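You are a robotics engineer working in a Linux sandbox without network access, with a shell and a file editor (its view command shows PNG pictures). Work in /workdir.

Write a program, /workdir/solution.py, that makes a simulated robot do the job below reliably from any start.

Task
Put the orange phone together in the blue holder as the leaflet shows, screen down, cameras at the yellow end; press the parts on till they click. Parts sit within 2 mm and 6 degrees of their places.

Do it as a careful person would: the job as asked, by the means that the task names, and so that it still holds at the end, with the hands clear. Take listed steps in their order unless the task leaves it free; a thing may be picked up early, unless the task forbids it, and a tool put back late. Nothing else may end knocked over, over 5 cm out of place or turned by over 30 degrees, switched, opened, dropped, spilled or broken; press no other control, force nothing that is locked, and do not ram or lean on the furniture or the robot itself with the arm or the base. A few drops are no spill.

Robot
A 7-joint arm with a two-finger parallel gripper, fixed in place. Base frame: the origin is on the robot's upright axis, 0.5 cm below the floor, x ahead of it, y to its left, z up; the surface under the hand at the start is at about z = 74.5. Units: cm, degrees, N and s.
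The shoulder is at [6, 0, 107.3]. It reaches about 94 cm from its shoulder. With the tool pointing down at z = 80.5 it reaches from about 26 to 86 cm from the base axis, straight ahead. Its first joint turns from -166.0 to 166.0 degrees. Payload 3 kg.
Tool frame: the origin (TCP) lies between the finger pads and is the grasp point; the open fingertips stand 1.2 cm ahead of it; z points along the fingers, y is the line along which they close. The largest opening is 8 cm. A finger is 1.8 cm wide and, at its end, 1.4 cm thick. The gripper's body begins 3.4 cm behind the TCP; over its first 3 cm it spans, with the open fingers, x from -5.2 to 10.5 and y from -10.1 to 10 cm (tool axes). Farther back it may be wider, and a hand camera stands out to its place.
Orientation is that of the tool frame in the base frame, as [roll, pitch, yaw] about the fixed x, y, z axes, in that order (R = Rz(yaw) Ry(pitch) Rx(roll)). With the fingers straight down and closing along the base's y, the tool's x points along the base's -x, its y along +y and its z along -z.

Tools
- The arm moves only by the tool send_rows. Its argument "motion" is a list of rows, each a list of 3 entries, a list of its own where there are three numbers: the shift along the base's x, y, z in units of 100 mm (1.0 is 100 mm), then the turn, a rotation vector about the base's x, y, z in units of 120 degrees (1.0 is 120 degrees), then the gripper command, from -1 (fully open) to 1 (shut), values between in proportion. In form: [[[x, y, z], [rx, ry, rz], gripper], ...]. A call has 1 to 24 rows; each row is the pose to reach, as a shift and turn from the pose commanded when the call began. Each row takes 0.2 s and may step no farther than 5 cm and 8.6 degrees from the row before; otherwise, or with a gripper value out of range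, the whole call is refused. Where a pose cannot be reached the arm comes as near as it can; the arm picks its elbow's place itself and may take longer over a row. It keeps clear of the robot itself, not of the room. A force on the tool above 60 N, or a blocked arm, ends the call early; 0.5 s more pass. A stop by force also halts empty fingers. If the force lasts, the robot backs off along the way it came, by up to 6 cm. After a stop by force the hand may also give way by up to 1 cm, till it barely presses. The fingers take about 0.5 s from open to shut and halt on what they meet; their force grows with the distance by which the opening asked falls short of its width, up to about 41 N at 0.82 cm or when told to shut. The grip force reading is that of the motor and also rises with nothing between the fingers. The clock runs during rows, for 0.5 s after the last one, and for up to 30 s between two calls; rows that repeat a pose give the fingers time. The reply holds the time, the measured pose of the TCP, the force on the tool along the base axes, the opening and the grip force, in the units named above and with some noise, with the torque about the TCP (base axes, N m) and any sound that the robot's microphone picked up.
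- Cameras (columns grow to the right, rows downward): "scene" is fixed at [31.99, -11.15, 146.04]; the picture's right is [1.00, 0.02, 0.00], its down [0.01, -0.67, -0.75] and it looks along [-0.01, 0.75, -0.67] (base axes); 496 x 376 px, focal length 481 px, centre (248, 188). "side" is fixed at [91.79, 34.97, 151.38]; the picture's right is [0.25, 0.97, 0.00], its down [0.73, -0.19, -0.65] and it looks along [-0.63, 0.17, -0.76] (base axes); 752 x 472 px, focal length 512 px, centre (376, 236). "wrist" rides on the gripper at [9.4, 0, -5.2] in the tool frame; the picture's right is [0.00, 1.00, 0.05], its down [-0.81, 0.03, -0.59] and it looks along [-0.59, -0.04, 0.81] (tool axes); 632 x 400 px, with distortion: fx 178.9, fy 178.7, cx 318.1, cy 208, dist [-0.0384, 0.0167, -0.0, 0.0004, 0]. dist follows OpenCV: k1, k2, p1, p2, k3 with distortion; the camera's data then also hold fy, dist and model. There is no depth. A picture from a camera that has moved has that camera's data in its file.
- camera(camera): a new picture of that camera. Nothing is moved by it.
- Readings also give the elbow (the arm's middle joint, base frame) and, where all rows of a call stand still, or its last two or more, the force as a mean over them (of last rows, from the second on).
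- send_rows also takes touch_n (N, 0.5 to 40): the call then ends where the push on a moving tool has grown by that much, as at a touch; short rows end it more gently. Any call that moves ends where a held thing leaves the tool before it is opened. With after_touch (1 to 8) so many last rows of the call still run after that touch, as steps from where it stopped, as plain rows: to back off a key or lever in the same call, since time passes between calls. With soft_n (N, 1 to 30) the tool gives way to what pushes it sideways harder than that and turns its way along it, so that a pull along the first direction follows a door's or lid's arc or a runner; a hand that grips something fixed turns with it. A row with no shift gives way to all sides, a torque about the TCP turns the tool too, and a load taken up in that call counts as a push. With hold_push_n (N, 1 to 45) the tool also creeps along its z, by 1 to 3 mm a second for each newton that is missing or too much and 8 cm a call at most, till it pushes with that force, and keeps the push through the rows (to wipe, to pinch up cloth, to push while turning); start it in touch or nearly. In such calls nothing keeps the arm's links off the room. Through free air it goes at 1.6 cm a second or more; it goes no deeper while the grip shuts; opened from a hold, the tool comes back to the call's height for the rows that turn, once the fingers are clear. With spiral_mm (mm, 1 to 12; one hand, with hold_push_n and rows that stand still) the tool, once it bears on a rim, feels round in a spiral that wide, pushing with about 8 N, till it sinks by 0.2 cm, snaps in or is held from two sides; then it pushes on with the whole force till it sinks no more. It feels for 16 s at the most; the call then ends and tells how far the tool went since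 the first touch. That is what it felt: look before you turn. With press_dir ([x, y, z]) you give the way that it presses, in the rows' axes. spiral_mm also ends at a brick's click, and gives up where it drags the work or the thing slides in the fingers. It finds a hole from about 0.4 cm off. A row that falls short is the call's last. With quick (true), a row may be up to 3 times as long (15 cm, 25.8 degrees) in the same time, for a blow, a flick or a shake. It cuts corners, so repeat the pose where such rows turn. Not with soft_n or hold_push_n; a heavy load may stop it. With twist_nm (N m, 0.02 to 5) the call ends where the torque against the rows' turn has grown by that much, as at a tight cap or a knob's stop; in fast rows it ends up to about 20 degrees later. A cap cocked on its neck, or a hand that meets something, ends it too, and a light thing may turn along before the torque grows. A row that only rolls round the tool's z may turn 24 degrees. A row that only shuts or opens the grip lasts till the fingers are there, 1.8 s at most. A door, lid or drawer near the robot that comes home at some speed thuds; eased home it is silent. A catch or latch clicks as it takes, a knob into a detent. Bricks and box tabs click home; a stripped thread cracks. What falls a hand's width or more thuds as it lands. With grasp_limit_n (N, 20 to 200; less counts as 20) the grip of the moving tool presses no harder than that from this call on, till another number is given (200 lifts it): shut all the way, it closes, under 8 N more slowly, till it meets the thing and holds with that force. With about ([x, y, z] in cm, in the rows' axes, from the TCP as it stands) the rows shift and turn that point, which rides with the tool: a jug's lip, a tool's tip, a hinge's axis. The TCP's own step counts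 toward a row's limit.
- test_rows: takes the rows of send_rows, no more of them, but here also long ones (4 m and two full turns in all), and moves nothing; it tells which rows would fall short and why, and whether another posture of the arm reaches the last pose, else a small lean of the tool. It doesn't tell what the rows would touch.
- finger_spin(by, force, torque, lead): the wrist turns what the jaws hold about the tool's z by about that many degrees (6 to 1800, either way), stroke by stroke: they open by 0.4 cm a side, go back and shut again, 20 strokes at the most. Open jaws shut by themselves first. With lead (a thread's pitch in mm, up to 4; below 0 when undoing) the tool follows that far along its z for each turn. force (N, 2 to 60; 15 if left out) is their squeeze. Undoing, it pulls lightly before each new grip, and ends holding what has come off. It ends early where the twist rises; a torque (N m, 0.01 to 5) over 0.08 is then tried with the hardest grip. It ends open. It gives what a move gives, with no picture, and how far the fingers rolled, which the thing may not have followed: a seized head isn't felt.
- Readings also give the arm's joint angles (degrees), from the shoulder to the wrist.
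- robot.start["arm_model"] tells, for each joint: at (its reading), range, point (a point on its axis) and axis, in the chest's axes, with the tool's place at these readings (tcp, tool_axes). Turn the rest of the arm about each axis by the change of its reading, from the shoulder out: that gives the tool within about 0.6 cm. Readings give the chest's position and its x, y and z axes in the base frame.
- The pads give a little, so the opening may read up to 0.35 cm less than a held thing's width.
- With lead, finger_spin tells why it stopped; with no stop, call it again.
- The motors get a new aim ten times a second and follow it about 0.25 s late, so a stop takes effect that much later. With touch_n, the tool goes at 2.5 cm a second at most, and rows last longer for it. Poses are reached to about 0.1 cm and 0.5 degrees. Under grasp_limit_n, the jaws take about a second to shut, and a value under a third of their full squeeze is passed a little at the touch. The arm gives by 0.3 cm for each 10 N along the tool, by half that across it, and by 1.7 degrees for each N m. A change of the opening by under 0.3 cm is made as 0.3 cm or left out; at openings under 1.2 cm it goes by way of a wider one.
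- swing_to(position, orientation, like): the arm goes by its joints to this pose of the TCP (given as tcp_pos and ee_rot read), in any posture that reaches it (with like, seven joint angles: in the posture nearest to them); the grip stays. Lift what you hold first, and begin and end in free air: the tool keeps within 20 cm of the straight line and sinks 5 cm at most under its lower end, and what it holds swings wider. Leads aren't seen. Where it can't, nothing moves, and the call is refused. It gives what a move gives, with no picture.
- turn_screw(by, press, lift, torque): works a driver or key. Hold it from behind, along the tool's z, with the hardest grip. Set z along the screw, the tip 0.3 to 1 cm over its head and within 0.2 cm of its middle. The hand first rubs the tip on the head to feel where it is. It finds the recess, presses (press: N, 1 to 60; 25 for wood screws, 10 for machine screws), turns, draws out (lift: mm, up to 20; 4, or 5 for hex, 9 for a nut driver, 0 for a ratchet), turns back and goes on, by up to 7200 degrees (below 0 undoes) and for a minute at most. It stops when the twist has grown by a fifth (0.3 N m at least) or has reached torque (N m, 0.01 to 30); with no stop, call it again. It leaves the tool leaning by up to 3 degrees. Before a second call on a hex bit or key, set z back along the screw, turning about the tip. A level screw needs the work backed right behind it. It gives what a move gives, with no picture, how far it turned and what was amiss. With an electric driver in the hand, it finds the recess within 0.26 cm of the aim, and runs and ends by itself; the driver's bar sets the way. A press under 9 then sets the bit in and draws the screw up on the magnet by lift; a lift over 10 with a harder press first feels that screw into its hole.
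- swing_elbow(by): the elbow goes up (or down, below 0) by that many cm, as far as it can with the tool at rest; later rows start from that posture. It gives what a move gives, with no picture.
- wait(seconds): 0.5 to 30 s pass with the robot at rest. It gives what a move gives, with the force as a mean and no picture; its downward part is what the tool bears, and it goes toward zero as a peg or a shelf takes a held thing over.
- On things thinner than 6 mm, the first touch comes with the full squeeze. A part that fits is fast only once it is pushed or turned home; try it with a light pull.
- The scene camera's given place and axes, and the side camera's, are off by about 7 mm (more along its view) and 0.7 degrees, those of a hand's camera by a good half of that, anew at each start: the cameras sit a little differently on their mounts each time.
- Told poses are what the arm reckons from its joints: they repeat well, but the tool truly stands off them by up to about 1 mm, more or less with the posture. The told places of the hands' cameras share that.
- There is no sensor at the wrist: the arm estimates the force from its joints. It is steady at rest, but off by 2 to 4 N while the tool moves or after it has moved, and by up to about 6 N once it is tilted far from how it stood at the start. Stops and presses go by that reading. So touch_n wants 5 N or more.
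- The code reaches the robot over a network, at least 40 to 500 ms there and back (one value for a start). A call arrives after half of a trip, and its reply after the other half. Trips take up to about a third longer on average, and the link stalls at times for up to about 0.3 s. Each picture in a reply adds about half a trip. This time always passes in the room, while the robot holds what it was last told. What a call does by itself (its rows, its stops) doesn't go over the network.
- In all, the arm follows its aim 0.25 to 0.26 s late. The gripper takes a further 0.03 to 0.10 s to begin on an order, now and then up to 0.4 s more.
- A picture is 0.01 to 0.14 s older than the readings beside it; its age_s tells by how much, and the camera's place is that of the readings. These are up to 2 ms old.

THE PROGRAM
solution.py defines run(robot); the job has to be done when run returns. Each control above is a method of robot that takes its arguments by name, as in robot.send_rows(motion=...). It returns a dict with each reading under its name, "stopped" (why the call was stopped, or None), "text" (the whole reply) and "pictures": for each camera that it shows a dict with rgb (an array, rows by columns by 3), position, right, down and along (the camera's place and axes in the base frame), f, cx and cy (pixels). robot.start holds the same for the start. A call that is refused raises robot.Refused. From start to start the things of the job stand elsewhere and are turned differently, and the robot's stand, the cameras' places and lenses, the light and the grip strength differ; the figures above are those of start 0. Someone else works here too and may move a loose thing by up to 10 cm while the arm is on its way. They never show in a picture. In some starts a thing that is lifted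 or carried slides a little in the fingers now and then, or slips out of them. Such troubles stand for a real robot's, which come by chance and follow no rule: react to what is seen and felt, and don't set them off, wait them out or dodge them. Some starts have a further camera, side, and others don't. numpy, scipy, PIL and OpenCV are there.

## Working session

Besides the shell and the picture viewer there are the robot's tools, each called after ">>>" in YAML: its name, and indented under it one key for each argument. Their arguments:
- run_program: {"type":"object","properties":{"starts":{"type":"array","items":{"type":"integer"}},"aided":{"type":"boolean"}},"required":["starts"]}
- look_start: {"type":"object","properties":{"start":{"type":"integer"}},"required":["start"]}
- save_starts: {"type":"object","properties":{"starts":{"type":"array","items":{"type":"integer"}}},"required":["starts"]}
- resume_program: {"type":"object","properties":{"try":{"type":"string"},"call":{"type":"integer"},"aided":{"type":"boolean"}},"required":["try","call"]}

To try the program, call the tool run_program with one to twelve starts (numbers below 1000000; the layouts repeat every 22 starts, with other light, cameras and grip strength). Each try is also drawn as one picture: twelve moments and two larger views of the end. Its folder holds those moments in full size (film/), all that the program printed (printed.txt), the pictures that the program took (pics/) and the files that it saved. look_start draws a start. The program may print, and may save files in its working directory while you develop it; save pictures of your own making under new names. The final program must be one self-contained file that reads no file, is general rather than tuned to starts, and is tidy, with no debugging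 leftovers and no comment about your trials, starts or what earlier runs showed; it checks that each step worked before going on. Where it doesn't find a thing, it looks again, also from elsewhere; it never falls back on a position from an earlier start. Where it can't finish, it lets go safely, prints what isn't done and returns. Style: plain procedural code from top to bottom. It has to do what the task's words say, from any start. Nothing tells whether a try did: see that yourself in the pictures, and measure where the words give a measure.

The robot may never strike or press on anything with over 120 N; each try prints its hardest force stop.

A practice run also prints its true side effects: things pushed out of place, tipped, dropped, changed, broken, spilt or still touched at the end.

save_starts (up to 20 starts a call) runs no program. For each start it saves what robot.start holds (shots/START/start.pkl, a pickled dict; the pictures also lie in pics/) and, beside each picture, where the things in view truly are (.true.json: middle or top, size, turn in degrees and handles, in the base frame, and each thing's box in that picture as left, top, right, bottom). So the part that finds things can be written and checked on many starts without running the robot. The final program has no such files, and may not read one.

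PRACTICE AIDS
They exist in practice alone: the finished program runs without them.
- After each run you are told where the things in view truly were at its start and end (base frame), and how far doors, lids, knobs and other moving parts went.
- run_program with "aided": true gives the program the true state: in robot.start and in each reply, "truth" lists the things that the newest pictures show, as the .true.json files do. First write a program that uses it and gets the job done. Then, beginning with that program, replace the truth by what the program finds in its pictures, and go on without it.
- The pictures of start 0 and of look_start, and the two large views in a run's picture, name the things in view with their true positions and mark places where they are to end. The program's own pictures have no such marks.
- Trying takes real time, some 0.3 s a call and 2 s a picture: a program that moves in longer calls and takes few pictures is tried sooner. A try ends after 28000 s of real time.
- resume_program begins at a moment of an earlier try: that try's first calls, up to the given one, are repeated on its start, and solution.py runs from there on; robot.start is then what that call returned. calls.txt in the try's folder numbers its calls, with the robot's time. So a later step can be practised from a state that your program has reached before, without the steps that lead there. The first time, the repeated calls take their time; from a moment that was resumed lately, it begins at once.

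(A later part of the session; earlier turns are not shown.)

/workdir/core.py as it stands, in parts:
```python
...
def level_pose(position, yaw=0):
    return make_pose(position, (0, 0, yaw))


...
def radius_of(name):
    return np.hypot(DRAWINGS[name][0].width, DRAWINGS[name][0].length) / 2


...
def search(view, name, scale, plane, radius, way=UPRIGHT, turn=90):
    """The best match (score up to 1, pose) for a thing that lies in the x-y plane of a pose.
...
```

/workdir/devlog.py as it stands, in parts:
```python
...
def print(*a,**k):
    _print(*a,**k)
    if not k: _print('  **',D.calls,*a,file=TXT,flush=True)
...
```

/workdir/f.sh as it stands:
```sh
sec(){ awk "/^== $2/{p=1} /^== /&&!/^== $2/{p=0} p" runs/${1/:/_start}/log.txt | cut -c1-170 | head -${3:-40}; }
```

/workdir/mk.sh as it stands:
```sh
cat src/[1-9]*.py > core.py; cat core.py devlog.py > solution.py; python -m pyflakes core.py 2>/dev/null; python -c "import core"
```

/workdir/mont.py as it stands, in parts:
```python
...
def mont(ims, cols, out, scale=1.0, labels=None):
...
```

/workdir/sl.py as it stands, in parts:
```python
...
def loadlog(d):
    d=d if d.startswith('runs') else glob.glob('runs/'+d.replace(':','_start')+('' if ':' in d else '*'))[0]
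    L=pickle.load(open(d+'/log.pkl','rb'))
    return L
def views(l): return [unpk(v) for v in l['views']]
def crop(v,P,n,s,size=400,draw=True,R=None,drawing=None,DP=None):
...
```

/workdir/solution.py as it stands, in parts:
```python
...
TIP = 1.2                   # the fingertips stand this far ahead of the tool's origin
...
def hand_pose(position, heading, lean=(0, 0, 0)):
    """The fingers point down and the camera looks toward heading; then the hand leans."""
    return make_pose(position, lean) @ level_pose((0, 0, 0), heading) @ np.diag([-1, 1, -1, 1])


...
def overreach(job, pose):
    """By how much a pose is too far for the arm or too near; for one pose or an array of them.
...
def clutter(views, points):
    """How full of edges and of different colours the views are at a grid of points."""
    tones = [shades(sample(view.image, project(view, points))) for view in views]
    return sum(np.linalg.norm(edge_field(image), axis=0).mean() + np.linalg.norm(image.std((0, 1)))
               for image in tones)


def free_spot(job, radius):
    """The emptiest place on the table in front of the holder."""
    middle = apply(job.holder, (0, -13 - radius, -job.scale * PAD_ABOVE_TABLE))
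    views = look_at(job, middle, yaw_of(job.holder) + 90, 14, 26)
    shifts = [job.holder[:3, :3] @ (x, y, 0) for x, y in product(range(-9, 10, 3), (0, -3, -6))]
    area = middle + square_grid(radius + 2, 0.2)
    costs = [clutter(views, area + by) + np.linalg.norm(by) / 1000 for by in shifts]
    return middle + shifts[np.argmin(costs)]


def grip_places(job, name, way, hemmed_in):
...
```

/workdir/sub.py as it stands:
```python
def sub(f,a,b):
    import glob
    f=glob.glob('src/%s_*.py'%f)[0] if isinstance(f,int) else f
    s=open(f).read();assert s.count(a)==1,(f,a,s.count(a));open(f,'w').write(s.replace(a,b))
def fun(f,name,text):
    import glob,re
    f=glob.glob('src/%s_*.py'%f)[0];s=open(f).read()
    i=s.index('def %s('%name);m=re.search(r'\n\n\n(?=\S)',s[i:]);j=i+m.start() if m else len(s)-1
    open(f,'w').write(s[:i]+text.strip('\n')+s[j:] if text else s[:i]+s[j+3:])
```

```bash
cd /workdir && cat >> f.sh <<'E'
br(){ grep -v "gf \|letgo\|phone \|sight\|  hand" | sed -E 's/ D~?[-0-9.]+\/[-0-9.]+//g' | cut -c1-170; }
E
. ./f.sh; br < runs/064_start1016/log.txt | head -40
```

```text
== screen frame call 198 t 370.4
  loc 0  U0.99/0.63 U~1.40/0.88 (59.29 1.31 75.14) 81.8 tilt 20   T[59.3, 1.4] 82/19 z[74.0, 76.6]
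  loc 1  U1.01/0.64 U~1.36/0.85 (59.29 1.27 74.98) 82.5 tilt 19   T[59.3, 1.4] 82/19 z[74.0, 76.6]
  take 220 off -0.8 -0.5 10.4 open 6.21/5.80 lean 13 wrist 171
  ** 224 screen frame: the fingers met something beside it
  loc 2  U0.99/0.62 U~1.33/0.83 (59.30 1.24 74.98) 82.6 tilt 19   T[59.3, 1.4] 82/19 z[74.0, 76.6]
  take 246 off -0.4 -0.3 10.5 open 6.21/5.80 lean 13 wrist 171
  ** 250 screen frame: the fingers met something beside it
  loc 3  U1.01/0.63 U~1.37/0.85 (59.31 1.26 74.97) 82.5 tilt 19   T[59.3, 1.4] 82/19 z[74.0, 76.6]
  take 272 off 0.5 -0.4 11.6 open 6.21/5.80 lean 13 wrist 172
  ** 276 screen frame: the fingers met something beside it
  loc 4  U1.00/0.63 U~1.34/0.83 (59.31 1.26 74.96) 82.5 tilt 19   T[59.3, 1.4] 82/19 z[74.0, 76.6]
  SHOVE 287 (59.31 1.26 74.96) 82.5 -> (59.57 3.24 74.96) 82.5  1/0:800.6 3/0:781.9 6/-1:767.9 1/0:770.0 1/1:770.0 0/-1:800.5
  loc 5  U1.27/0.79 U~1.40/0.89 (59.43 2.22 74.56) 82.1 tilt 10   T[59.4, 2.3] 82/10 z[74.0, 75.8]
  take 304 off 0.4 0.3 12.1 open 6.15/5.80 lean 11 wrist 169
  ** 308 screen frame: the fingers met something beside it
  loc 6  U1.25/0.78 U~1.35/0.85 (59.41 2.20 74.54) 82.1 tilt 10   T[59.4, 2.3] 82/10 z[74.0, 75.8]
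  take 330 off -0.3 0.3 12.4 open 6.15/5.80 lean 10 wrist 170
  ** 334 screen frame: the fingers met something beside it
  loc 7  U1.23/0.77 U~1.35/0.85 (59.44 2.22 74.53) 82.1 tilt 10   T[59.4, 2.3] 82/10 z[74.0, 75.8]
  take 356 off -0.7 0.3 13.0 open 6.15/5.80 lean 11 wrist 170
  ** 360 screen frame: the fingers met something beside it
  loc 8  U1.25/0.78 U~1.36/0.86 (59.43 2.22 74.55) 82.1 tilt 10   T[59.4, 2.3] 82/10 z[74.0, 75.8]
  SHOVE 372 (59.43 2.22 74.55) 82.1 -> (55.47 2.77 74.55) 82.1  2/1:800.1 2/0:768.1 2/1:758.1 2/0:761.5 2/0:759.9 1/1:760.3 -1/-2:801.1
  loc 9  U1.27/0.79 U~1.38/0.86 (56.37 3.36 74.40) 80.1 tilt 8   T[56.4, 3.4] 80/8 z[74.0, 75.6]
  SHOVE 384 (56.37 3.36 74.40) 80.1 -> (54.40 3.70 74.40) 80.1  2/0:799.6 2/-0:767.1 7/-2:752.5 2/-1:754.3 1/2:754.2 -0/0:800.6
  loc 10  U1.28/0.79 U~1.38/0.87 (55.16 3.63 74.38) 80.4 tilt 7   T[55.1, 3.7] 80/8 z[74.0, 75.6]
  take 399 off 0.0 0.0 1.3 open 5.39/5.80 lean 5 wrist 165
  loc 11  U1.41/0.90 U~1.44/0.93 (41.03 15.27 74.28) -90.8 tilt 0   T[41.0, 15.3] -91/0 z[74.1, 74.8]
  take 422 off -0.3 0.6 -2.0 open 5.54/5.80 lean 0 wrist -25
  touch 437 0.0 lean 1
  push 442  10/0:-0.4 21/2:-0.6 26/-0:-0.7 29/2:-0.7 3/-1:-0.1
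  loc 13  U1.38/0.87 U~1.40/0.89 (67.09 11.72 76.34) -91.0 tilt 0 miss -0.1 -0.2 1.7 -0.1  T[67.1, 11.8] -91/0 z[76.1, 76.9]
cpu 48.681925968
```

```bash
cd /workdir && python - <<'E'
from sub import *
sub(7,'''    costs = [clutter(views, area + by) + np.linalg.norm(by) / 1000 for by in shifts]
''','''    costs = [clutter(views, area + by) + np.linalg.norm(by) / 1000
             + max(0, overreach(job, hand_pose(middle + by + (0, 0, TIP), 0)) + 1) / 10
             for by in shifts]
''')
E
sh mk.sh; cat inject.py >> solution.py; python -c "import solution"
```

```text
(no output)
```

>>> run_program:
  starts: [3006,3007,3008,3009,3010,3011,3012,3013,3014]
  aided: true

```text
start 3006: the program ran to its end; ended at 791 s after 526 calls; force stops 0; side effects: none; picture: runs/065_start3006/film.png
truly, at the start (base frame, cm): screen frame middle [73.4, 9.9, 75.4], turned -48.0 degrees; orange flex strip middle [38.4, 62.1, 75.3], turned -24.0 degrees; green main board middle [33.8, 68.7, 75.2], turned -56.0 degrees; blue charge board middle [30.6, 60.8, 75.3], turned -26.0 degrees; black earpiece middle [46.4, 64.7, 75.2], turned -12.0 degrees; silver memory module middle [42.1, 54.6, 75.2], turned 81.0 degrees; copper heat spreader middle [56.5, 59.8, 75.1], turned -9.0 degrees; large black camera middle [51.8, 62.4, 75.3], turned 145.0 degrees; small gold camera middle [49.3, 57.3, 75.3], turned -24.0 degrees; round vibration motor middle [54.9, 54.9, 75.2], turned -24.0 degrees; white loudspeaker middle [44.1, 60.0, 75.2], turned 74.0 degrees; yellow-edged battery middle [69.9, 19.7, 75.3], turned 129.0 degrees; charging coil middle [63.4, 14.4, 75.2], turned 158.0 degrees; orange back shell middle [59.9, 23.1, 75.4], turned -59.0 degrees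; lens cover middle [46.9, 51.9, 75.2], turned -7.0 degrees; round fingerprint reader middle [52.5, 49.7, 75.2], turned -26.0 degrees
truly, at the end (base frame, cm): screen frame middle [59.8, 41.1, 76.0], turned -55.0 degrees; orange flex strip middle [38.4, 62.1, 75.3], turned -24.0 degrees; green main board middle [55.9, 43.5, 75.2], turned -59.0 degrees; blue charge board middle [55.7, 38.2, 76.2], turned -55.0 degrees; black earpiece middle [46.4, 64.7, 75.2], turned -12.0 degrees; silver memory module middle [42.1, 54.6, 75.2], turned 81.0 degrees; copper heat spreader middle [56.5, 59.8, 75.1], turned -9.0 degrees; large black camera middle [51.8, 62.4, 75.3], turned 145.0 degrees; small gold camera middle [49.3, 57.3, 75.3], turned -24.0 degrees; round vibration motor middle [54.9, 54.9, 75.2], turned -24.0 degrees; white loudspeaker middle [44.1, 60.0, 75.2], turned 74.0 degrees; yellow-edged battery middle [69.9, 19.7, 75.3], turned 129.0 degrees; charging coil middle [63.4, 14.4, 75.2], turned 158.0 degrees; orange back shell middle [59.9, 23.1, 75.4], turned -59.0 degrees; lens cover middle [46.9, 51.9, 75.2], turned -7.0 degrees; round fingerprint reader middle [52.5, 49.7, 75.2], turned -26.0 degrees
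screen frame: DROP 3/47
charge board: DROP 2/38
main board: DROP 45/50
Not done: lost. Parts not in the phone: main board, flex strip, earpiece, memory module, heat spreader, large camera, small camera, loudspeaker, vibration motor, battery, charging coil, back shell, fingerprint reader, lens cover.

start 3007: the program ran to its end; ended at 5808 s after 4140 calls; force stops 1, the hardest at 60 N; side effects: none; picture: runs/065_start3007/film.png
truly, at the start (base frame, cm): screen frame middle [25.8, 69.5, 75.2], turned -29.0 degrees; orange flex strip middle [48.9, 47.9, 75.1], turned -33.0 degrees; green main board middle [46.8, 55.0, 74.9], turned 120.0 degrees; blue charge board middle [41.0, 46.9, 75.0], turned -23.0 degrees; black earpiece middle [56.3, 50.1, 75.0], turned -6.0 degrees; silver memory module middle [61.5, 47.0, 74.9], turned 171.0 degrees; copper heat spreader middle [65.9, 44.0, 74.9], turned 120.0 degrees; large black camera middle [53.3, 45.0, 75.0], turned -33.0 degrees; small gold camera middle [57.8, 42.1, 75.0], turned -33.0 degrees; round vibration motor middle [62.3, 39.2, 74.9], turned -33.0 degrees; white loudspeaker middle [50.1, 40.1, 75.0], turned -33.0 degrees; yellow-edged battery middle [22.2, 80.0, 75.1], turned -44.0 degrees; charging coil middle [17.1, 71.5, 75.0], turned -9.0 degrees; orange back shell middle [11.9, 81.7, 75.2], turned 148.0 degrees; lens cover middle [54.6, 37.5, 74.9], turned 136.0 degrees; round fingerprint reader middle [59.1, 34.3, 74.9], turned -33.0 degrees
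truly, at the end (base frame, cm): screen frame middle [42.4, 69.1, 75.8], turned -46.0 degrees; orange flex strip middle [41.5, 68.3, 76.2], turned -46.0 degrees; green main board middle [45.5, 72.1, 76.0], turned -46.0 degrees; blue charge board middle [38.4, 65.3, 76.1], turned -47.0 degrees; black earpiece middle [47.6, 71.8, 76.3], turned 135.0 degrees; silver memory module middle [46.2, 70.8, 76.3], turned -46.0 degrees; copper heat spreader middle [44.4, 72.6, 76.2], turned 134.0 degrees; large black camera middle [45.2, 74.3, 76.4], turned -46.0 degrees; small gold camera middle [46.3, 73.1, 76.4], turned -44.0 degrees; round vibration motor middle [33.1, 50.0, 73.8], turned -115.0 degrees; white loudspeaker middle [39.3, 64.0, 76.3], turned -46.0 degrees; yellow-edged battery middle [41.5, 68.3, 76.2], turned -46.0 degrees; charging coil middle [41.5, 68.3, 76.4], turned -46.0 degrees; orange back shell middle [42.4, 69.1, 76.3], turned -46.0 degrees; lens cover middle [45.7, 73.7, 77.0], turned -46.0 degrees; round fingerprint reader middle [44.2, 70.9, 77.0], turned -17.0 degrees
screen frame: DROP 17/17
charge board: DROP 6/23
charge board: DROP 5/19
charge board: it is not in the fingers
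main board: DROP 3/17
flex strip: DROP 22/23
earpiece: it is not in the fingers
earpiece: it is not in the fingers
earpiece: DROP 21/21
earpiece: it is not in the fingers
memory module: DROP 8/26
memory module: the fingers met something beside it
memory module: the fingers met something beside it
heat spreader: DROP 6/61
heat spreader: the fingers met something beside it
heat spreader: it is not in the fingers
large camera: DROP 31/31
small camera: DROP 6/33
loudspeaker: DROP 2/26
vibration motor: the fingers met something beside it
vibration motor: DROP 14/40
vibration motor: the fingers met something beside it
vibration motor: the fingers met something beside it
vibration motor: the fingers met something beside it
vibration motor: the fingers met something beside it
vibration motor: the fingers met something beside it
vibration motor: it is out of reach
vibration motor: it is not in the fingers
vibration motor: it is not in the fingers
vibration motor: it is not in the fingers
vibration motor: it is not in the fingers
vibration motor: it is not in the fingers
vibration motor: it is not in the fingers
vibration motor: it is not in the fingers
vibration motor: it is not in the fingers
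vibration motor: it is not in the fingers
vibration motor: it is not in the fingers
vibration motor: it is not in the fingers
vibration motor: it is not in the fingers
vibration motor: it is not in the fingers
vibration motor: it is not in the fingers
vibration motor: it is not in the fingers
FAILED vibration motor the vibration motor could not be put in
battery: DROP 11/32
charging coil: DROP 36/37
charging coil: DROP 3/3
back shell: DROP 18/32
fingerprint reader: the fingers met something beside it
fingerprint reader: DROP 20/51
fingerprint reader: DROP 2/48
lens cover: DROP 37/41
lens cover: the fingers met something beside it

start 3008: the program ran to its end; ended at 2037 s after 1063 calls; force stops 1, the hardest at 82 N; side effects: none; picture: runs/065_start3008/film.png
truly, at the start (base frame, cm): screen frame middle [21.1, 69.1, 75.6], turned 174.0 degrees; orange flex strip middle [47.5, 46.1, 75.7], turned -45.0 degrees; green main board middle [45.5, 54.2, 75.6], turned -13.0 degrees; blue charge board middle [39.3, 47.8, 75.6], turned 115.0 degrees; black earpiece middle [55.6, 45.9, 75.6], turned -45.0 degrees; silver memory module middle [48.2, 37.8, 75.6], turned 139.0 degrees; copper heat spreader middle [63.8, 37.5, 75.5], turned -15.0 degrees; large black camera middle [51.7, 42.0, 75.7], turned -45.0 degrees; small gold camera middle [56.0, 37.8, 75.7], turned -45.0 degrees; round vibration motor middle [56.1, 29.6, 75.6], turned 132.0 degrees; white loudspeaker middle [59.5, 42.1, 75.6], turned 134.0 degrees; yellow-edged battery middle [9.8, 73.3, 75.5], turned 24.0 degrees; charging coil middle [10.9, 64.2, 75.4], turned -6.0 degrees; orange back shell middle [0.3, 69.3, 75.5], turned 8.0 degrees; lens cover middle [52.3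, 33.7, 75.6], turned 101.0 degrees; round fingerprint reader middle [60.2, 33.4, 75.6], turned -27.0 degrees
truly, at the end (base frame, cm): screen frame middle [35.5, 62.3, 76.3], turned -37.0 degrees; orange flex strip middle [47.5, 46.0, 75.7], turned -44.0 degrees; green main board middle [43.9, 61.8, 74.3], turned -44.0 degrees; blue charge board middle [32.6, 58.2, 76.6], turned -37.0 degrees; black earpiece middle [55.5, 45.9, 75.6], turned -44.0 degrees; silver memory module middle [48.2, 37.8, 75.6], turned 139.0 degrees; copper heat spreader middle [63.8, 37.4, 75.5], turned -15.0 degrees; large black camera middle [51.7, 41.9, 75.7], turned -44.0 degrees; small gold camera middle [56.0, 37.7, 75.7], turned -44.0 degrees; round vibration motor middle [56.1, 29.5, 75.6], turned 132.0 degrees; white loudspeaker middle [59.5, 42.0, 75.6], turned 134.0 degrees; yellow-edged battery middle [9.8, 73.3, 75.5], turned 24.0 degrees; charging coil middle [10.9, 64.2, 75.4], turned -5.0 degrees; orange back shell middle [0.3, 69.3, 75.5], turned 8.0 degrees; lens cover middle [52.3, 33.6, 75.6], turned 101.0 degrees; round fingerprint reader middle [60.3, 33.3, 75.6], turned -26.0 degrees
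screen frame: DROP 18/18
charge board: DROP 12/20
main board: DROP 10/15
main board: it is not in the fingers
main board: the fingers met something beside it
main board: the fingers met something beside it
main board: the fingers met something beside it
main board: the fingers met something beside it
main board: the fingers met something beside it
main board: the fingers met something beside it
main board: the fingers met something beside it
main board: the fingers met something beside it
main board: the fingers met something beside it
main board: the fingers met something beside it
main board: it is not in the fingers
main board: the fingers met something beside it
main board: the fingers met something beside it
main board: the fingers met something beside it
main board: the fingers met something beside it
main board: the fingers met something beside it
main board: the fingers met something beside it
main board: the fingers met something beside it
main board: the fingers met something beside it
main board: the fingers met something beside it
main board: the fingers met something beside it
Not done: the main board could not be put in. Parts not in the phone: main board, flex strip, earpiece, memory module, heat spreader, large camera, small camera, loudspeaker, vibration motor, battery, charging coil, back shell, fingerprint reader, lens cover.

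start 3009: the program ran to its end; ended at 4516 s after 2767 calls; force stops 0; side effects: none; picture: runs/065_start3009/film.png
truly, at the start (base frame, cm): screen frame middle [61.0, 24.2, 75.0], turned -108.0 degrees; orange flex strip middle [59.5, -6.3, 74.9], turned -151.0 degrees; green main board middle [66.9, -2.1, 74.7], turned 93.0 degrees; blue charge board middle [58.4, 1.8, 74.8], turned -119.0 degrees; black earpiece middle [62.6, -13.9, 74.7], turned 66.0 degrees; silver memory module middle [52.0, -8.7, 74.7], turned -130.0 degrees; copper heat spreader middle [58.0, -24.1, 74.7], turned -115.0 degrees; large black camera middle [57.6, -11.3, 74.8], turned -115.0 degrees; small gold camera middle [55.2, -16.5, 74.8], turned -115.0 degrees; round vibration motor middle [52.6, -21.2, 74.7], turned 68.0 degrees; white loudspeaker middle [60.2, -19.2, 74.8], turned 60.0 degrees; yellow-edged battery middle [68.0, 34.1, 74.9], turned 71.0 degrees; charging coil middle [59.5, 35.5, 74.8], turned -99.0 degrees; orange back shell middle [66.9, 44.8, 75.0], turned 81.0 degrees; lens cover middle [50.2, -13.7, 74.7], turned 96.0 degrees; round fingerprint reader middle [47.5, -19.2, 74.7], turned 61.0 degrees
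truly, at the end (base frame, cm): screen frame middle [68.2, 9.1, 75.6], turned -99.0 degrees; orange flex strip middle [67.1, 9.3, 76.0], turned -98.0 degrees; green main board middle [72.4, 8.5, 75.8], turned -98.0 degrees; blue charge board middle [62.9, 10.0, 75.9], turned -99.0 degrees; black earpiece middle [73.4, 6.7, 76.1], turned -98.0 degrees; silver memory module middle [71.7, 7.2, 76.1], turned -99.0 degrees; copper heat spreader middle [72.1, 9.6, 76.0], turned -98.0 degrees; large black camera middle [73.9, 10.0, 76.2], turned -8.0 degrees; small gold camera middle [73.6, 8.5, 76.2], turned -99.0 degrees; white loudspeaker middle [62.4, 8.5, 76.1], turned 81.0 degrees; yellow-edged battery middle [67.1, 9.3, 76.0], turned -98.0 degrees; charging coil middle [67.0, 13.7, 74.9], turned -98.0 degrees; orange back shell middle [66.8, 44.4, 75.0], turned 81.0 degrees; lens cover middle [50.2, -13.7, 74.7], turned 96.0 degrees; round fingerprint reader middle [47.5, -19.2, 74.7], turned 61.0 degrees; housing parts rest middle [63.8, 34.8, 74.2], turned -99.0 degrees
 stopped on its way
charging coil: the hand was stopped on its way
charging coil: the hand was stopped on its way
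charging coil: the hand was stopped on its way
charging coil: the hand was stopped on its way
charging coil: the hand was stopped on its way
charging coil: the hand was stopped on its way
charging coil: the hand was stopped on its way
charging coil: the hand was stopped on its way
charging coil: the hand was stopped on its way
charging coil: the hand was stopped on its way
charging coil: the hand was stopped on its way
charging coil: the hand was stopped on its way
charging coil: the hand was stopped on its way
charging coil: the hand was stopped on its way
charging coil: the hand was stopped on its way
charging coil: the hand was stopped on its way
charging coil: the hand was stopped on its way
charging coil: the hand was stopped on its way
charging coil: the hand was stopped on its way
charging coil: the hand was stopped on its way
charging coil: the hand was stopped on its way
FAILED charging coil the charging coil could not be put in
back shell: the hand was stopped on its way
back shell: the hand was stopped on its way
back shell: the hand was stopped on its way
back shell: the hand was stopped on its way
back shell: the hand was stopped on its way
back shell: the hand was stopped on its way
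back shell: the hand was stopped on its way
back shell: the hand was stopped on its way
back shell: the hand was stopped on its way
back shell: the hand was stopped on its way
back shell: the hand was stopped on its way
back shell: the hand was stopped on its way
back shell: the hand was stopped on its way
back shell: the hand was stopped on its way
back shell: the hand was stopped on its way
back shell: the hand was stopped on its way
back shell: the hand was stopped on its way
back shell: the hand was stopped on its way
back shell: the hand was stopped on its way
back shell: the hand was stopped on its way
back shell: the hand was stopped on its way
back shell: the hand was stopped on its way
back shell: the hand was stopped on its way
back shell: the hand was stopped on its way
back shell: the hand was stopped on its way
back shell: the hand was stopped on its way
back shell: the hand was stopped on its way
back shell: the hand was stopped on its way
back shell: the hand was stopped on its way
back shell: the hand was stopped on its way
Not done: the back shell could not be put in. Parts not in the phone: back shell, fingerprint reader, lens cover.

start 3010: the program ran to its end; ended at 6355 s after 4668 calls; force stops 1, the hardest at 60 N; side effects: none; picture: runs/065_start3010/film.png
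truly, at the start (base frame, cm): screen frame middle [15.4, 70.0, 75.9], turned -14.0 degrees; orange flex strip middle [39.8, 47.2, 75.7], turned 122.0 degrees; green main board middle [39.7, 56.8, 75.5], turned -36.0 degrees; blue charge board middle [32.9, 48.6, 75.7], turned 134.0 degrees; black earpiece middle [49.4, 50.0, 75.6], turned -37.0 degrees; silver memory module middle [53.5, 46.5, 75.5], turned 108.0 degrees; copper heat spreader middle [58.9, 43.5, 75.5], turned 129.0 degrees; large black camera middle [45.7, 44.9, 75.7], turned 150.0 degrees; small gold camera middle [50.4, 41.8, 75.7], turned -37.0 degrees; round vibration motor middle [51.4, 33.2, 75.6], turned -34.0 degrees; white loudspeaker middle [42.8, 40.6, 75.6], turned -60.0 degrees; yellow-edged battery middle [7.0, 76.9, 75.8], turned -179.0 degrees; charging coil middle [3.9, 67.6, 75.7], turned 6.0 degrees; orange back shell middle [-5.7, 72.9, 75.9], turned -30.0 degrees; lens cover middle [47.1, 37.0, 75.6], turned -1.0 degrees; round fingerprint reader middle [55.0, 38.4, 75.6], turned -48.0 degrees
truly, at the end (base frame, cm): screen frame middle [26.9, 64.4, 76.5], turned -33.0 degrees; orange flex strip middle [26.3, 63.4, 76.9], turned 148.0 degrees; green main board middle [29.3, 68.1, 76.7], turned -33.0 degrees; blue charge board middle [23.9, 59.7, 76.8], turned -33.0 degrees; black earpiece middle [34.1, 66.0, 74.1], turned 140.0 degrees; silver memory module middle [30.2, 66.8, 77.0], turned 148.0 degrees; copper heat spreader middle [28.0, 68.2, 76.9], turned 149.0 degrees; large black camera middle [28.5, 70.1, 77.1], turned 148.0 degrees; small gold camera middle [29.8, 69.2, 77.1], turned -32.0 degrees; round vibration motor middle [24.1, 46.5, 74.5], turned 70.0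 degrees; white loudspeaker middle [25.1, 58.6, 77.1], turned 147.0 degrees; yellow-edged battery middle [26.3, 63.4, 76.9], turned -33.0 degrees; charging coil middle [26.3, 63.4, 77.1], turned 147.0 degrees; orange back shell middle [26.9, 64.4, 77.0], turned -33.0 degrees; lens cover middle [29.1, 69.6, 77.7], turned 147.0 degrees; round fingerprint reader middle [28.3, 66.5, 77.7], turned -43.0 degrees
screen frame: DROP 13/13
charge board: DROP 13/14
charge board: DROP 6/13
main board: DROP 2/16
flex strip: DROP 12/24
flex strip: the fingers met something beside it
earpiece: DROP 27/29
earpiece: the fingers met something beside it
earpiece: the fingers met something beside it
earpiece: the fingers met something beside it
earpiece: the fingers met something beside it
earpiece: the fingers met something beside it
earpiece: the fingers met something beside it
earpiece: the fingers met something beside it
earpiece: the fingers met something beside it
earpiece: the fingers met something beside it
earpiece: the fingers met something beside it
earpiece: the fingers met something beside it
earpiece: the fingers met something beside it
earpiece: the fingers met something beside it
earpiece: the fingers met something beside it
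earpiece: the fingers met something beside it
earpiece: the fingers met something beside it
earpiece: the fingers met something beside it
earpiece: the fingers met something beside it
earpiece: the fingers met something beside it
earpiece: the fingers met something beside it
earpiece: the fingers met something beside it
earpiece: the fingers met something beside it
FAILED earpiece the earpiece could not be put in
memory module: DROP 2/35
heat spreader: DROP 6/44
heat spreader: the fingers met something beside it
large camera: DROP 35/35
large camera: DROP 7/30
large camera: it is not in the fingers
small camera: DROP 3/39
loudspeaker: DROP 16/31
vibration motor: DROP 46/47
vibration motor: the fingers met something beside it
vibration motor: the fingers met something beside it
vibration motor: the fingers met something beside it
vibration motor: the fingers met something beside it
vibration motor: the fingers met something beside it
vibration motor: the fingers met something beside it
FAILED vibration motor lost
battery: DROP 19/25
charging coil: DROP 29/35
back shell: DROP 31/37
fingerprint reader: DROP 43/43
lens cover: DROP 37/43
lens cover: it is not in the fingers
lens cover: it is not in the fingers
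lens cover: it is not in the fingers

start 3011: the program ran to its end; ended at 890 s after 512 calls; force stops 0; side effects: none; picture: runs/065_start3011/film.png
truly, at the start (base frame, cm): screen frame middle [55.0, 51.9, 76.0], turned -18.0 degrees; orange flex strip middle [54.8, 12.2, 76.0], turned -83.0 degrees; green main board middle [57.6, 19.9, 75.8], turned -44.0 degrees; blue charge board middle [49.6, 17.2, 75.9], turned 98.0 degrees; black earpiece middle [62.3, 8.8, 75.9], turned -85.0 degrees; silver memory module middle [64.0, 3.4, 75.8], turned 130.0 degrees; copper heat spreader middle [65.5, -1.1, 75.8], turned 90.0 degrees; large black camera middle [60.4, -3.3, 75.9], turned -49.0 degrees; small gold camera middle [58.5, 1.9, 75.9], turned -73.0 degrees; round vibration motor middle [57.0, 6.9, 75.9], turned -96.0 degrees; white loudspeaker middle [51.5, 5.5, 75.9], turned -73.0 degrees; yellow-edged battery middle [51.1, 60.4, 75.9], turned -39.0 degrees; charging coil middle [44.7, 54.0, 75.8], turned -37.0 degrees; orange back shell middle [41.1, 64.0, 75.9], turned 158.0 degrees; lens cover middle [53.0, 0.1, 75.8], turned 115.0 degrees; round fingerprint reader middle [54.8, -5.0, 75.8], turned -72.0 degrees
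truly, at the end (base frame, cm): screen frame middle [61.8, 35.3, 76.5], turned -75.0 degrees; orange flex strip middle [54.8, 12.2, 76.0], turned -83.0 degrees; green main board middle [65.7, 32.2, 76.1], turned -70.0 degrees; blue charge board middle [57.0, 34.1, 76.8], turned -75.0 degrees; black earpiece middle [62.3, 8.8, 75.9], turned -85.0 degrees; silver memory module middle [64.0, 3.4, 75.8], turned 130.0 degrees; copper heat spreader middle [65.5, -1.1, 75.8], turned 90.0 degrees; large black camera middle [60.4, -3.3, 75.9], turned -49.0 degrees; small gold camera middle [58.5, 1.9, 75.9], turned -73.0 degrees; round vibration motor middle [57.0, 6.9, 75.9], turned -96.0 degrees; white loudspeaker middle [51.5, 5.5, 75.9], turned -73.0 degrees; yellow-edged battery middle [51.1, 60.4, 75.9], turned -39.0 degrees; charging coil middle [44.7, 54.0, 75.8], turned -37.0 degrees; orange back shell middle [41.1, 64.0, 75.9], turned 158.0 degrees; lens cover middle [53.0, 0.1, 75.8], turned 115.0 degrees; round fingerprint reader middle [54.8, -5.0, 75.8], turned -72.0 degrees
screen frame: DROP 10/19
screen frame: DROP 10/10
charge board: DROP 8/20
main board: DROP 19/21
Not done: lost. Parts not in the phone: main board, flex strip, earpiece, memory module, heat spreader, large camera, small camera, loudspeaker, vibration motor, battery, charging coil, back shell, fingerprint reader, lens cover.

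start 3012: the program ran to its end; ended at 3089 s after 2118 calls; force stops 0; side effects: none; picture: runs/065_start3012/film.png
truly, at the start (base frame, cm): screen frame middle [14.2, 68.2, 76.0], turned 143.0 degrees; orange flex strip middle [38.1, 47.5, 75.8], turned -27.0 degrees; green main board middle [34.0, 55.2, 75.7], turned 5.0 degrees; blue charge board middle [29.8, 46.6, 75.8], turned 165.0 degrees; black earpiece middle [46.2, 49.9, 75.7], turned 158.0 degrees; silver memory module middle [51.8, 47.1, 75.7], turned 172.0 degrees; copper heat spreader middle [57.2, 44.3, 75.6], turned 144.0 degrees; large black camera middle [48.9, 41.7, 75.8], turned -34.0 degrees; small gold camera middle [43.6, 45.1, 75.8], turned 151.0 degrees; round vibration motor middle [54.4, 39.2, 75.7], turned -27.0 degrees; white loudspeaker middle [40.3, 39.2, 75.7], turned 176.0 degrees; yellow-edged battery middle [6.9, 79.2, 75.9], turned -35.0 degrees; charging coil middle [0.5, 70.8, 75.8], turned 154.0 degrees; orange back shell middle [-6.3, 80.1, 76.0], turned -52.0 degrees; lens cover middle [46.7, 36.5, 75.7], turned 173.0 degrees; round fingerprint reader middle [51.7, 33.9, 75.7], turned -32.0 degrees
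truly, at the end (base frame, cm): screen frame middle [26.1, 66.9, 76.7], turned -36.0 degrees; orange flex strip middle [25.3, 65.9, 77.0], turned -36.0 degrees; green main board middle [28.7, 70.6, 76.8], turned -36.0 degrees; blue charge board middle [22.7, 62.2, 77.0], turned -36.0 degrees; black earpiece middle [30.9, 70.5, 77.2], turned 145.0 degrees; silver memory module middle [29.6, 69.2, 77.1], turned 144.0 degrees; copper heat spreader middle [27.5, 70.8, 77.1], turned 145.0 degrees; large black camera middle [28.0, 72.7, 77.3], turned -126.0 degrees; small gold camera middle [29.4, 71.7, 77.3], turned 144.0 degrees; round vibration motor middle [21.2, 63.0, 77.2], turned -23.0 degrees; white loudspeaker middle [23.9, 61.0, 77.2], turned 144.0 degrees; yellow-edged battery middle [25.4, 65.9, 77.0], turned -36.0 degrees; charging coil middle [20.8, 59.4, 75.5], turned 148.0 degrees; orange back shell middle [26.1, 66.9, 77.1], turned -36.0 degrees; lens cover middle [28.7, 72.2, 77.9], turned 142.0 degrees; round fingerprint reader middle [27.6, 69.0, 77.9], turned -58.0 degrees
screen frame: DROP 1/12
charge board: DROP 16/19
charge board: DROP 6/6
main board: DROP 7/20
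main board: it is not in the fingers
main board: DROP 13/18
flex strip: DROP 8/24
flex strip: it lies beside its seat
flex strip: it is not in the fingers
earpiece: DROP 23/29
memory module: DROP 7/35
memory module: the fingers met something beside it
heat spreader: DROP 3/44
large camera: DROP 40/41
large camera: DROP 22/28
small camera: DROP 31/34
loudspeaker: DROP 14/33
loudspeaker: DROP 8/21
vibration motor: DROP 50/53
battery: DROP 23/26
charging coil: DROP 35/38
FAILED charging coil lost
back shell: DROP 15/40
back shell: it does not lie in its seat
back shell: it does not lie in its seat
back shell: it does not lie in its seat
back shell: it does not lie in its seat
fingerprint reader: DROP 41/48
fingerprint reader: DROP 11/11
lens cover: DROP 6/46

start 3013: the program ran to its end; ended at 1409 s after 788 calls; force stops 0; side effects: none; picture: runs/065_start3013/film.png
truly, at the start (base frame, cm): screen frame middle [40.6, 56.5, 76.4], turned -43.0 degrees; orange flex strip middle [61.0, 28.7, 76.4], turned -60.0 degrees; green main board middle [62.0, 37.6, 76.2], turned 127.0 degrees; blue charge board middle [53.3, 32.0, 76.3], turned -83.0 degrees; black earpiece middle [68.9, 26.9, 76.3], turned 123.0 degrees; silver memory module middle [64.5, 10.2, 76.2], turned 39.0 degrees; copper heat spreader middle [74.7, 16.3, 76.2], turned 97.0 degrees; large black camera middle [70.0, 13.5, 76.3], turned -78.0 degrees; small gold camera middle [66.7, 18.6, 76.3], turned -60.0 degrees; round vibration motor middle [64.2, 23.8, 76.3], turned -69.0 degrees; white loudspeaker middle [58.9, 20.5, 76.3], turned -90.0 degrees; yellow-edged battery middle [44.5, 67.5, 76.3], turned -85.0 degrees; charging coil middle [35.4, 64.0, 76.2], turned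 -61.0 degrees; orange back shell middle [35.6, 75.5, 76.3], turned 109.0 degrees; lens cover middle [61.1, 15.5, 76.3], turned -44.0 degrees; round fingerprint reader middle [72.0, 21.6, 76.2], turned 137.0 degrees
truly, at the end (base frame, cm): screen frame middle [57.4, 48.0, 77.0], turned -56.0 degrees; orange flex strip middle [61.0, 29.8, 75.6], turned -60.0 degrees; green main board middle [61.1, 50.4, 77.2], turned -56.0 degrees; blue charge board middle [52.8, 44.9, 77.3], turned -57.0 degrees; black earpiece middle [68.9, 26.9, 76.3], turned 123.0 degrees; silver memory module middle [64.5, 10.2, 76.2], turned 39.0 degrees; copper heat spreader middle [74.7, 16.3, 76.2], turned 97.0 degrees; large black camera middle [70.0, 13.5, 76.3], turned -78.0 degrees; small gold camera middle [66.7, 18.6, 76.3], turned -60.0 degrees; round vibration motor middle [64.2, 23.8, 76.3], turned -69.0 degrees; white loudspeaker middle [58.9, 20.5, 76.3], turned -90.0 degrees; yellow-edged battery middle [44.2, 67.7, 76.3], turned -86.0 degrees; charging coil middle [35.1, 64.4, 76.2], turned -62.0 degrees; orange back shell middle [35.4, 75.8, 76.3], turned 109.0 degrees; lens cover middle [61.1, 15.5, 76.3], turned -44.0 degrees; round fingerprint reader middle [72.0, 21.6, 76.2], turned 137.0 degrees
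screen frame: DROP 20/20
screen frame: DROP 0/1
charge board: DROP 12/21
charge board: DROP 5/9
main board: DROP 10/15
flex strip: DROP 3/22
Not done: lost. Parts not in the phone: flex strip, earpiece, memory module, heat spreader, large camera, small camera, loudspeaker, vibration motor, battery, charging coil, back shell, fingerprint reader, lens cover.

start 3014: the program ran to its end; ended at 3284 s after 2259 calls; force stops 0; side effects: none; picture: runs/065_start3014/film.png
truly, at the start (base frame, cm): screen frame middle [27.0, 75.8, 76.6], turned 157.0 degrees; orange flex strip middle [51.2, 50.2, 76.4], turned -69.0 degrees; green main board middle [53.8, 58.1, 76.2], turned 125.0 degrees; blue charge board middle [44.7, 54.4, 76.4], turned 123.0 degrees; black earpiece middle [58.2, 47.9, 76.3], turned -71.0 degrees; silver memory module middle [48.0, 43.3, 76.2], turned 104.0 degrees; copper heat spreader middle [62.0, 37.6, 76.2], turned 129.0 degrees; large black camera middle [55.1, 40.1, 76.4], turned -81.0 degrees; small gold camera middle [52.8, 45.0, 76.4], turned 104.0 degrees; round vibration motor middle [56.9, 35.3, 76.3], turned -69.0 degrees; white loudspeaker middle [60.6, 42.1, 76.3], turned -63.0 degrees; yellow-edged battery middle [16.3, 82.6, 76.5], turned 158.0 degrees; charging coil middle [13.9, 73.4, 76.4], turned -13.0 degrees; orange back shell middle [5.0, 79.5, 76.6], turned 176.0 degrees; lens cover middle [49.6, 37.8, 76.3], turned 98.0 degrees; round fingerprint reader middle [51.5, 33.2, 76.3], turned -69.0 degrees
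truly, at the end (base frame, cm): screen frame middle [36.1, 66.1, 77.3], turned -37.0 degrees; orange flex strip middle [35.4, 65.1, 77.6], turned 144.0 degrees; green main board middle [38.8, 69.7, 77.4], turned -37.0 degrees; blue charge board middle [32.8, 61.5, 77.5], turned -37.0 degrees; black earpiece middle [41.0, 69.6, 77.8], turned -37.0 degrees; silver memory module middle [39.7, 68.4, 77.7], turned 145.0 degrees; copper heat spreader middle [37.6, 69.9, 77.7], turned 143.0 degrees; large black camera middle [38.2, 71.8, 77.8], turned 144.0 degrees; small gold camera middle [39.5, 70.8, 77.8], turned 53.0 degrees; white loudspeaker middle [33.9, 60.3, 77.8], turned -37.0 degrees; yellow-edged battery middle [35.4, 65.1, 77.6], turned -37.0 degrees; charging coil middle [35.4, 65.1, 77.8], turned -37.0 degrees; orange back shell middle [36.1, 66.1, 77.7], turned -36.0 degrees; lens cover middle [38.7, 71.3, 78.5], turned 144.0 degrees; round fingerprint reader middle [37.7, 68.2, 78.4], turned -43.0 degrees; leaflet middle [54.2, 86.3, 87.2], turned -43.0 degrees
screen frame: DROP 11/31
screen frame: the fingers met something beside it
charge board: it is not in the fingers
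charge board: DROP 4/17
main board: DROP 26/26
flex strip: DROP 6/30
flex strip: it is not in the fingers
earpiece: DROP 5/30
memory module: DROP 4/37
memory module: DROP 29/33
heat spreader: DROP 10/53
large camera: DROP 37/42
large camera: DROP 2/26
small camera: DROP 7/35
loudspeaker: DROP 4/49
vibration motor: DROP 2/60
vibration motor: DROP 2/60
FAILED vibration motor lost
battery: DROP 27/47
charging coil: DROP 20/29
charging coil: the fingers met something beside it
back shell: DROP 20/31
fingerprint reader: DROP 7/48
fingerprint reader: DROP 4/42
lens cover: DROP 36/43
```

```bash
cd /workdir && cat > t50.py <<'E'
# crops round the TRUE place of the part: args run:start idx,idx ... ('last' = last record with truth)
from sl import *
def tr(l): return next((t for n,t in l['truth'].items() if all(w in n for w in l['name'].split())),None)
ims=[];lab=[]
for a in sys.argv[1:]:
    if re.match(r'0\d\d:\d+$',a): L=loadlog(a);r=a;continue
    if a[0].isdigit(): I=[int(x) for x in a.split(',')]
    else:
        J=[i for i,l in enumerate(L) if re.search(a,l['name']) and tr(l) and l['views']];c=np.array(tr(L[J[-1]])['centre'])
        J=[i for i in J if np.linalg.norm(tr(L[i])['centre']-c)<.3]
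        I=[min(J,key=lambda i:np.linalg.norm(L[i]['pose'][:3,3]-c)+3*(L[i]['tag'][0]!='l'))]
    for i in I:
        l=L[i];t=tr(l);c=t['centre'] if t else l['pose'][:3,3];print(r,i,l['tag'],t and (t['centre'],t['yaw'],t['tilt'],t['foot_top_z']))
        for v in views(l)[:2]: ims.append(crop(v,level_pose(c),l['name'],l['scale'],310,False,R=radius_of(l['name'])+2.5));lab.append('%s %d'%(r[4:],i))
mont(ims,4,'v/a.png',1,lab)
E
python t50.py 065:3006 main 065:3011 main 065:3012 coil 065:3013 flex 065:3008 main 065:3010 earpiece motor 065:3007 motor
```

```text
065:3006 86 l main board ([55.9, 43.5, 75.2], -59.0, 36, [73.5, 76.8])
065:3011 64 l main board ([65.7, 32.2, 76.1], -70.0, 41, [74.0, 78.1])
065:3012 177 p charging coil ([21.5, 62.2, 77.4], 147.0, 9, [76.6, 78.2])
065:3013 121 l flex strip ([61.0, 29.8, 75.6], -60.0, 83, [74.9, 76.3])
065:3008 116 l main board ([43.9, 61.8, 74.3], -44.0, 8, [73.7, 74.8])
065:3010 91 l earpiece ([34.3, 65.7, 74.1], -36.0, 0, [73.9, 74.3])
065:3010 443 l vibration motor ([24.1, 46.5, 74.5], 70.0, 90, [73.6, 75.3])
065:3007 384 l vibration motor ([33.1, 50.0, 73.8], -115.0, 90, [73.0, 74.5])
```

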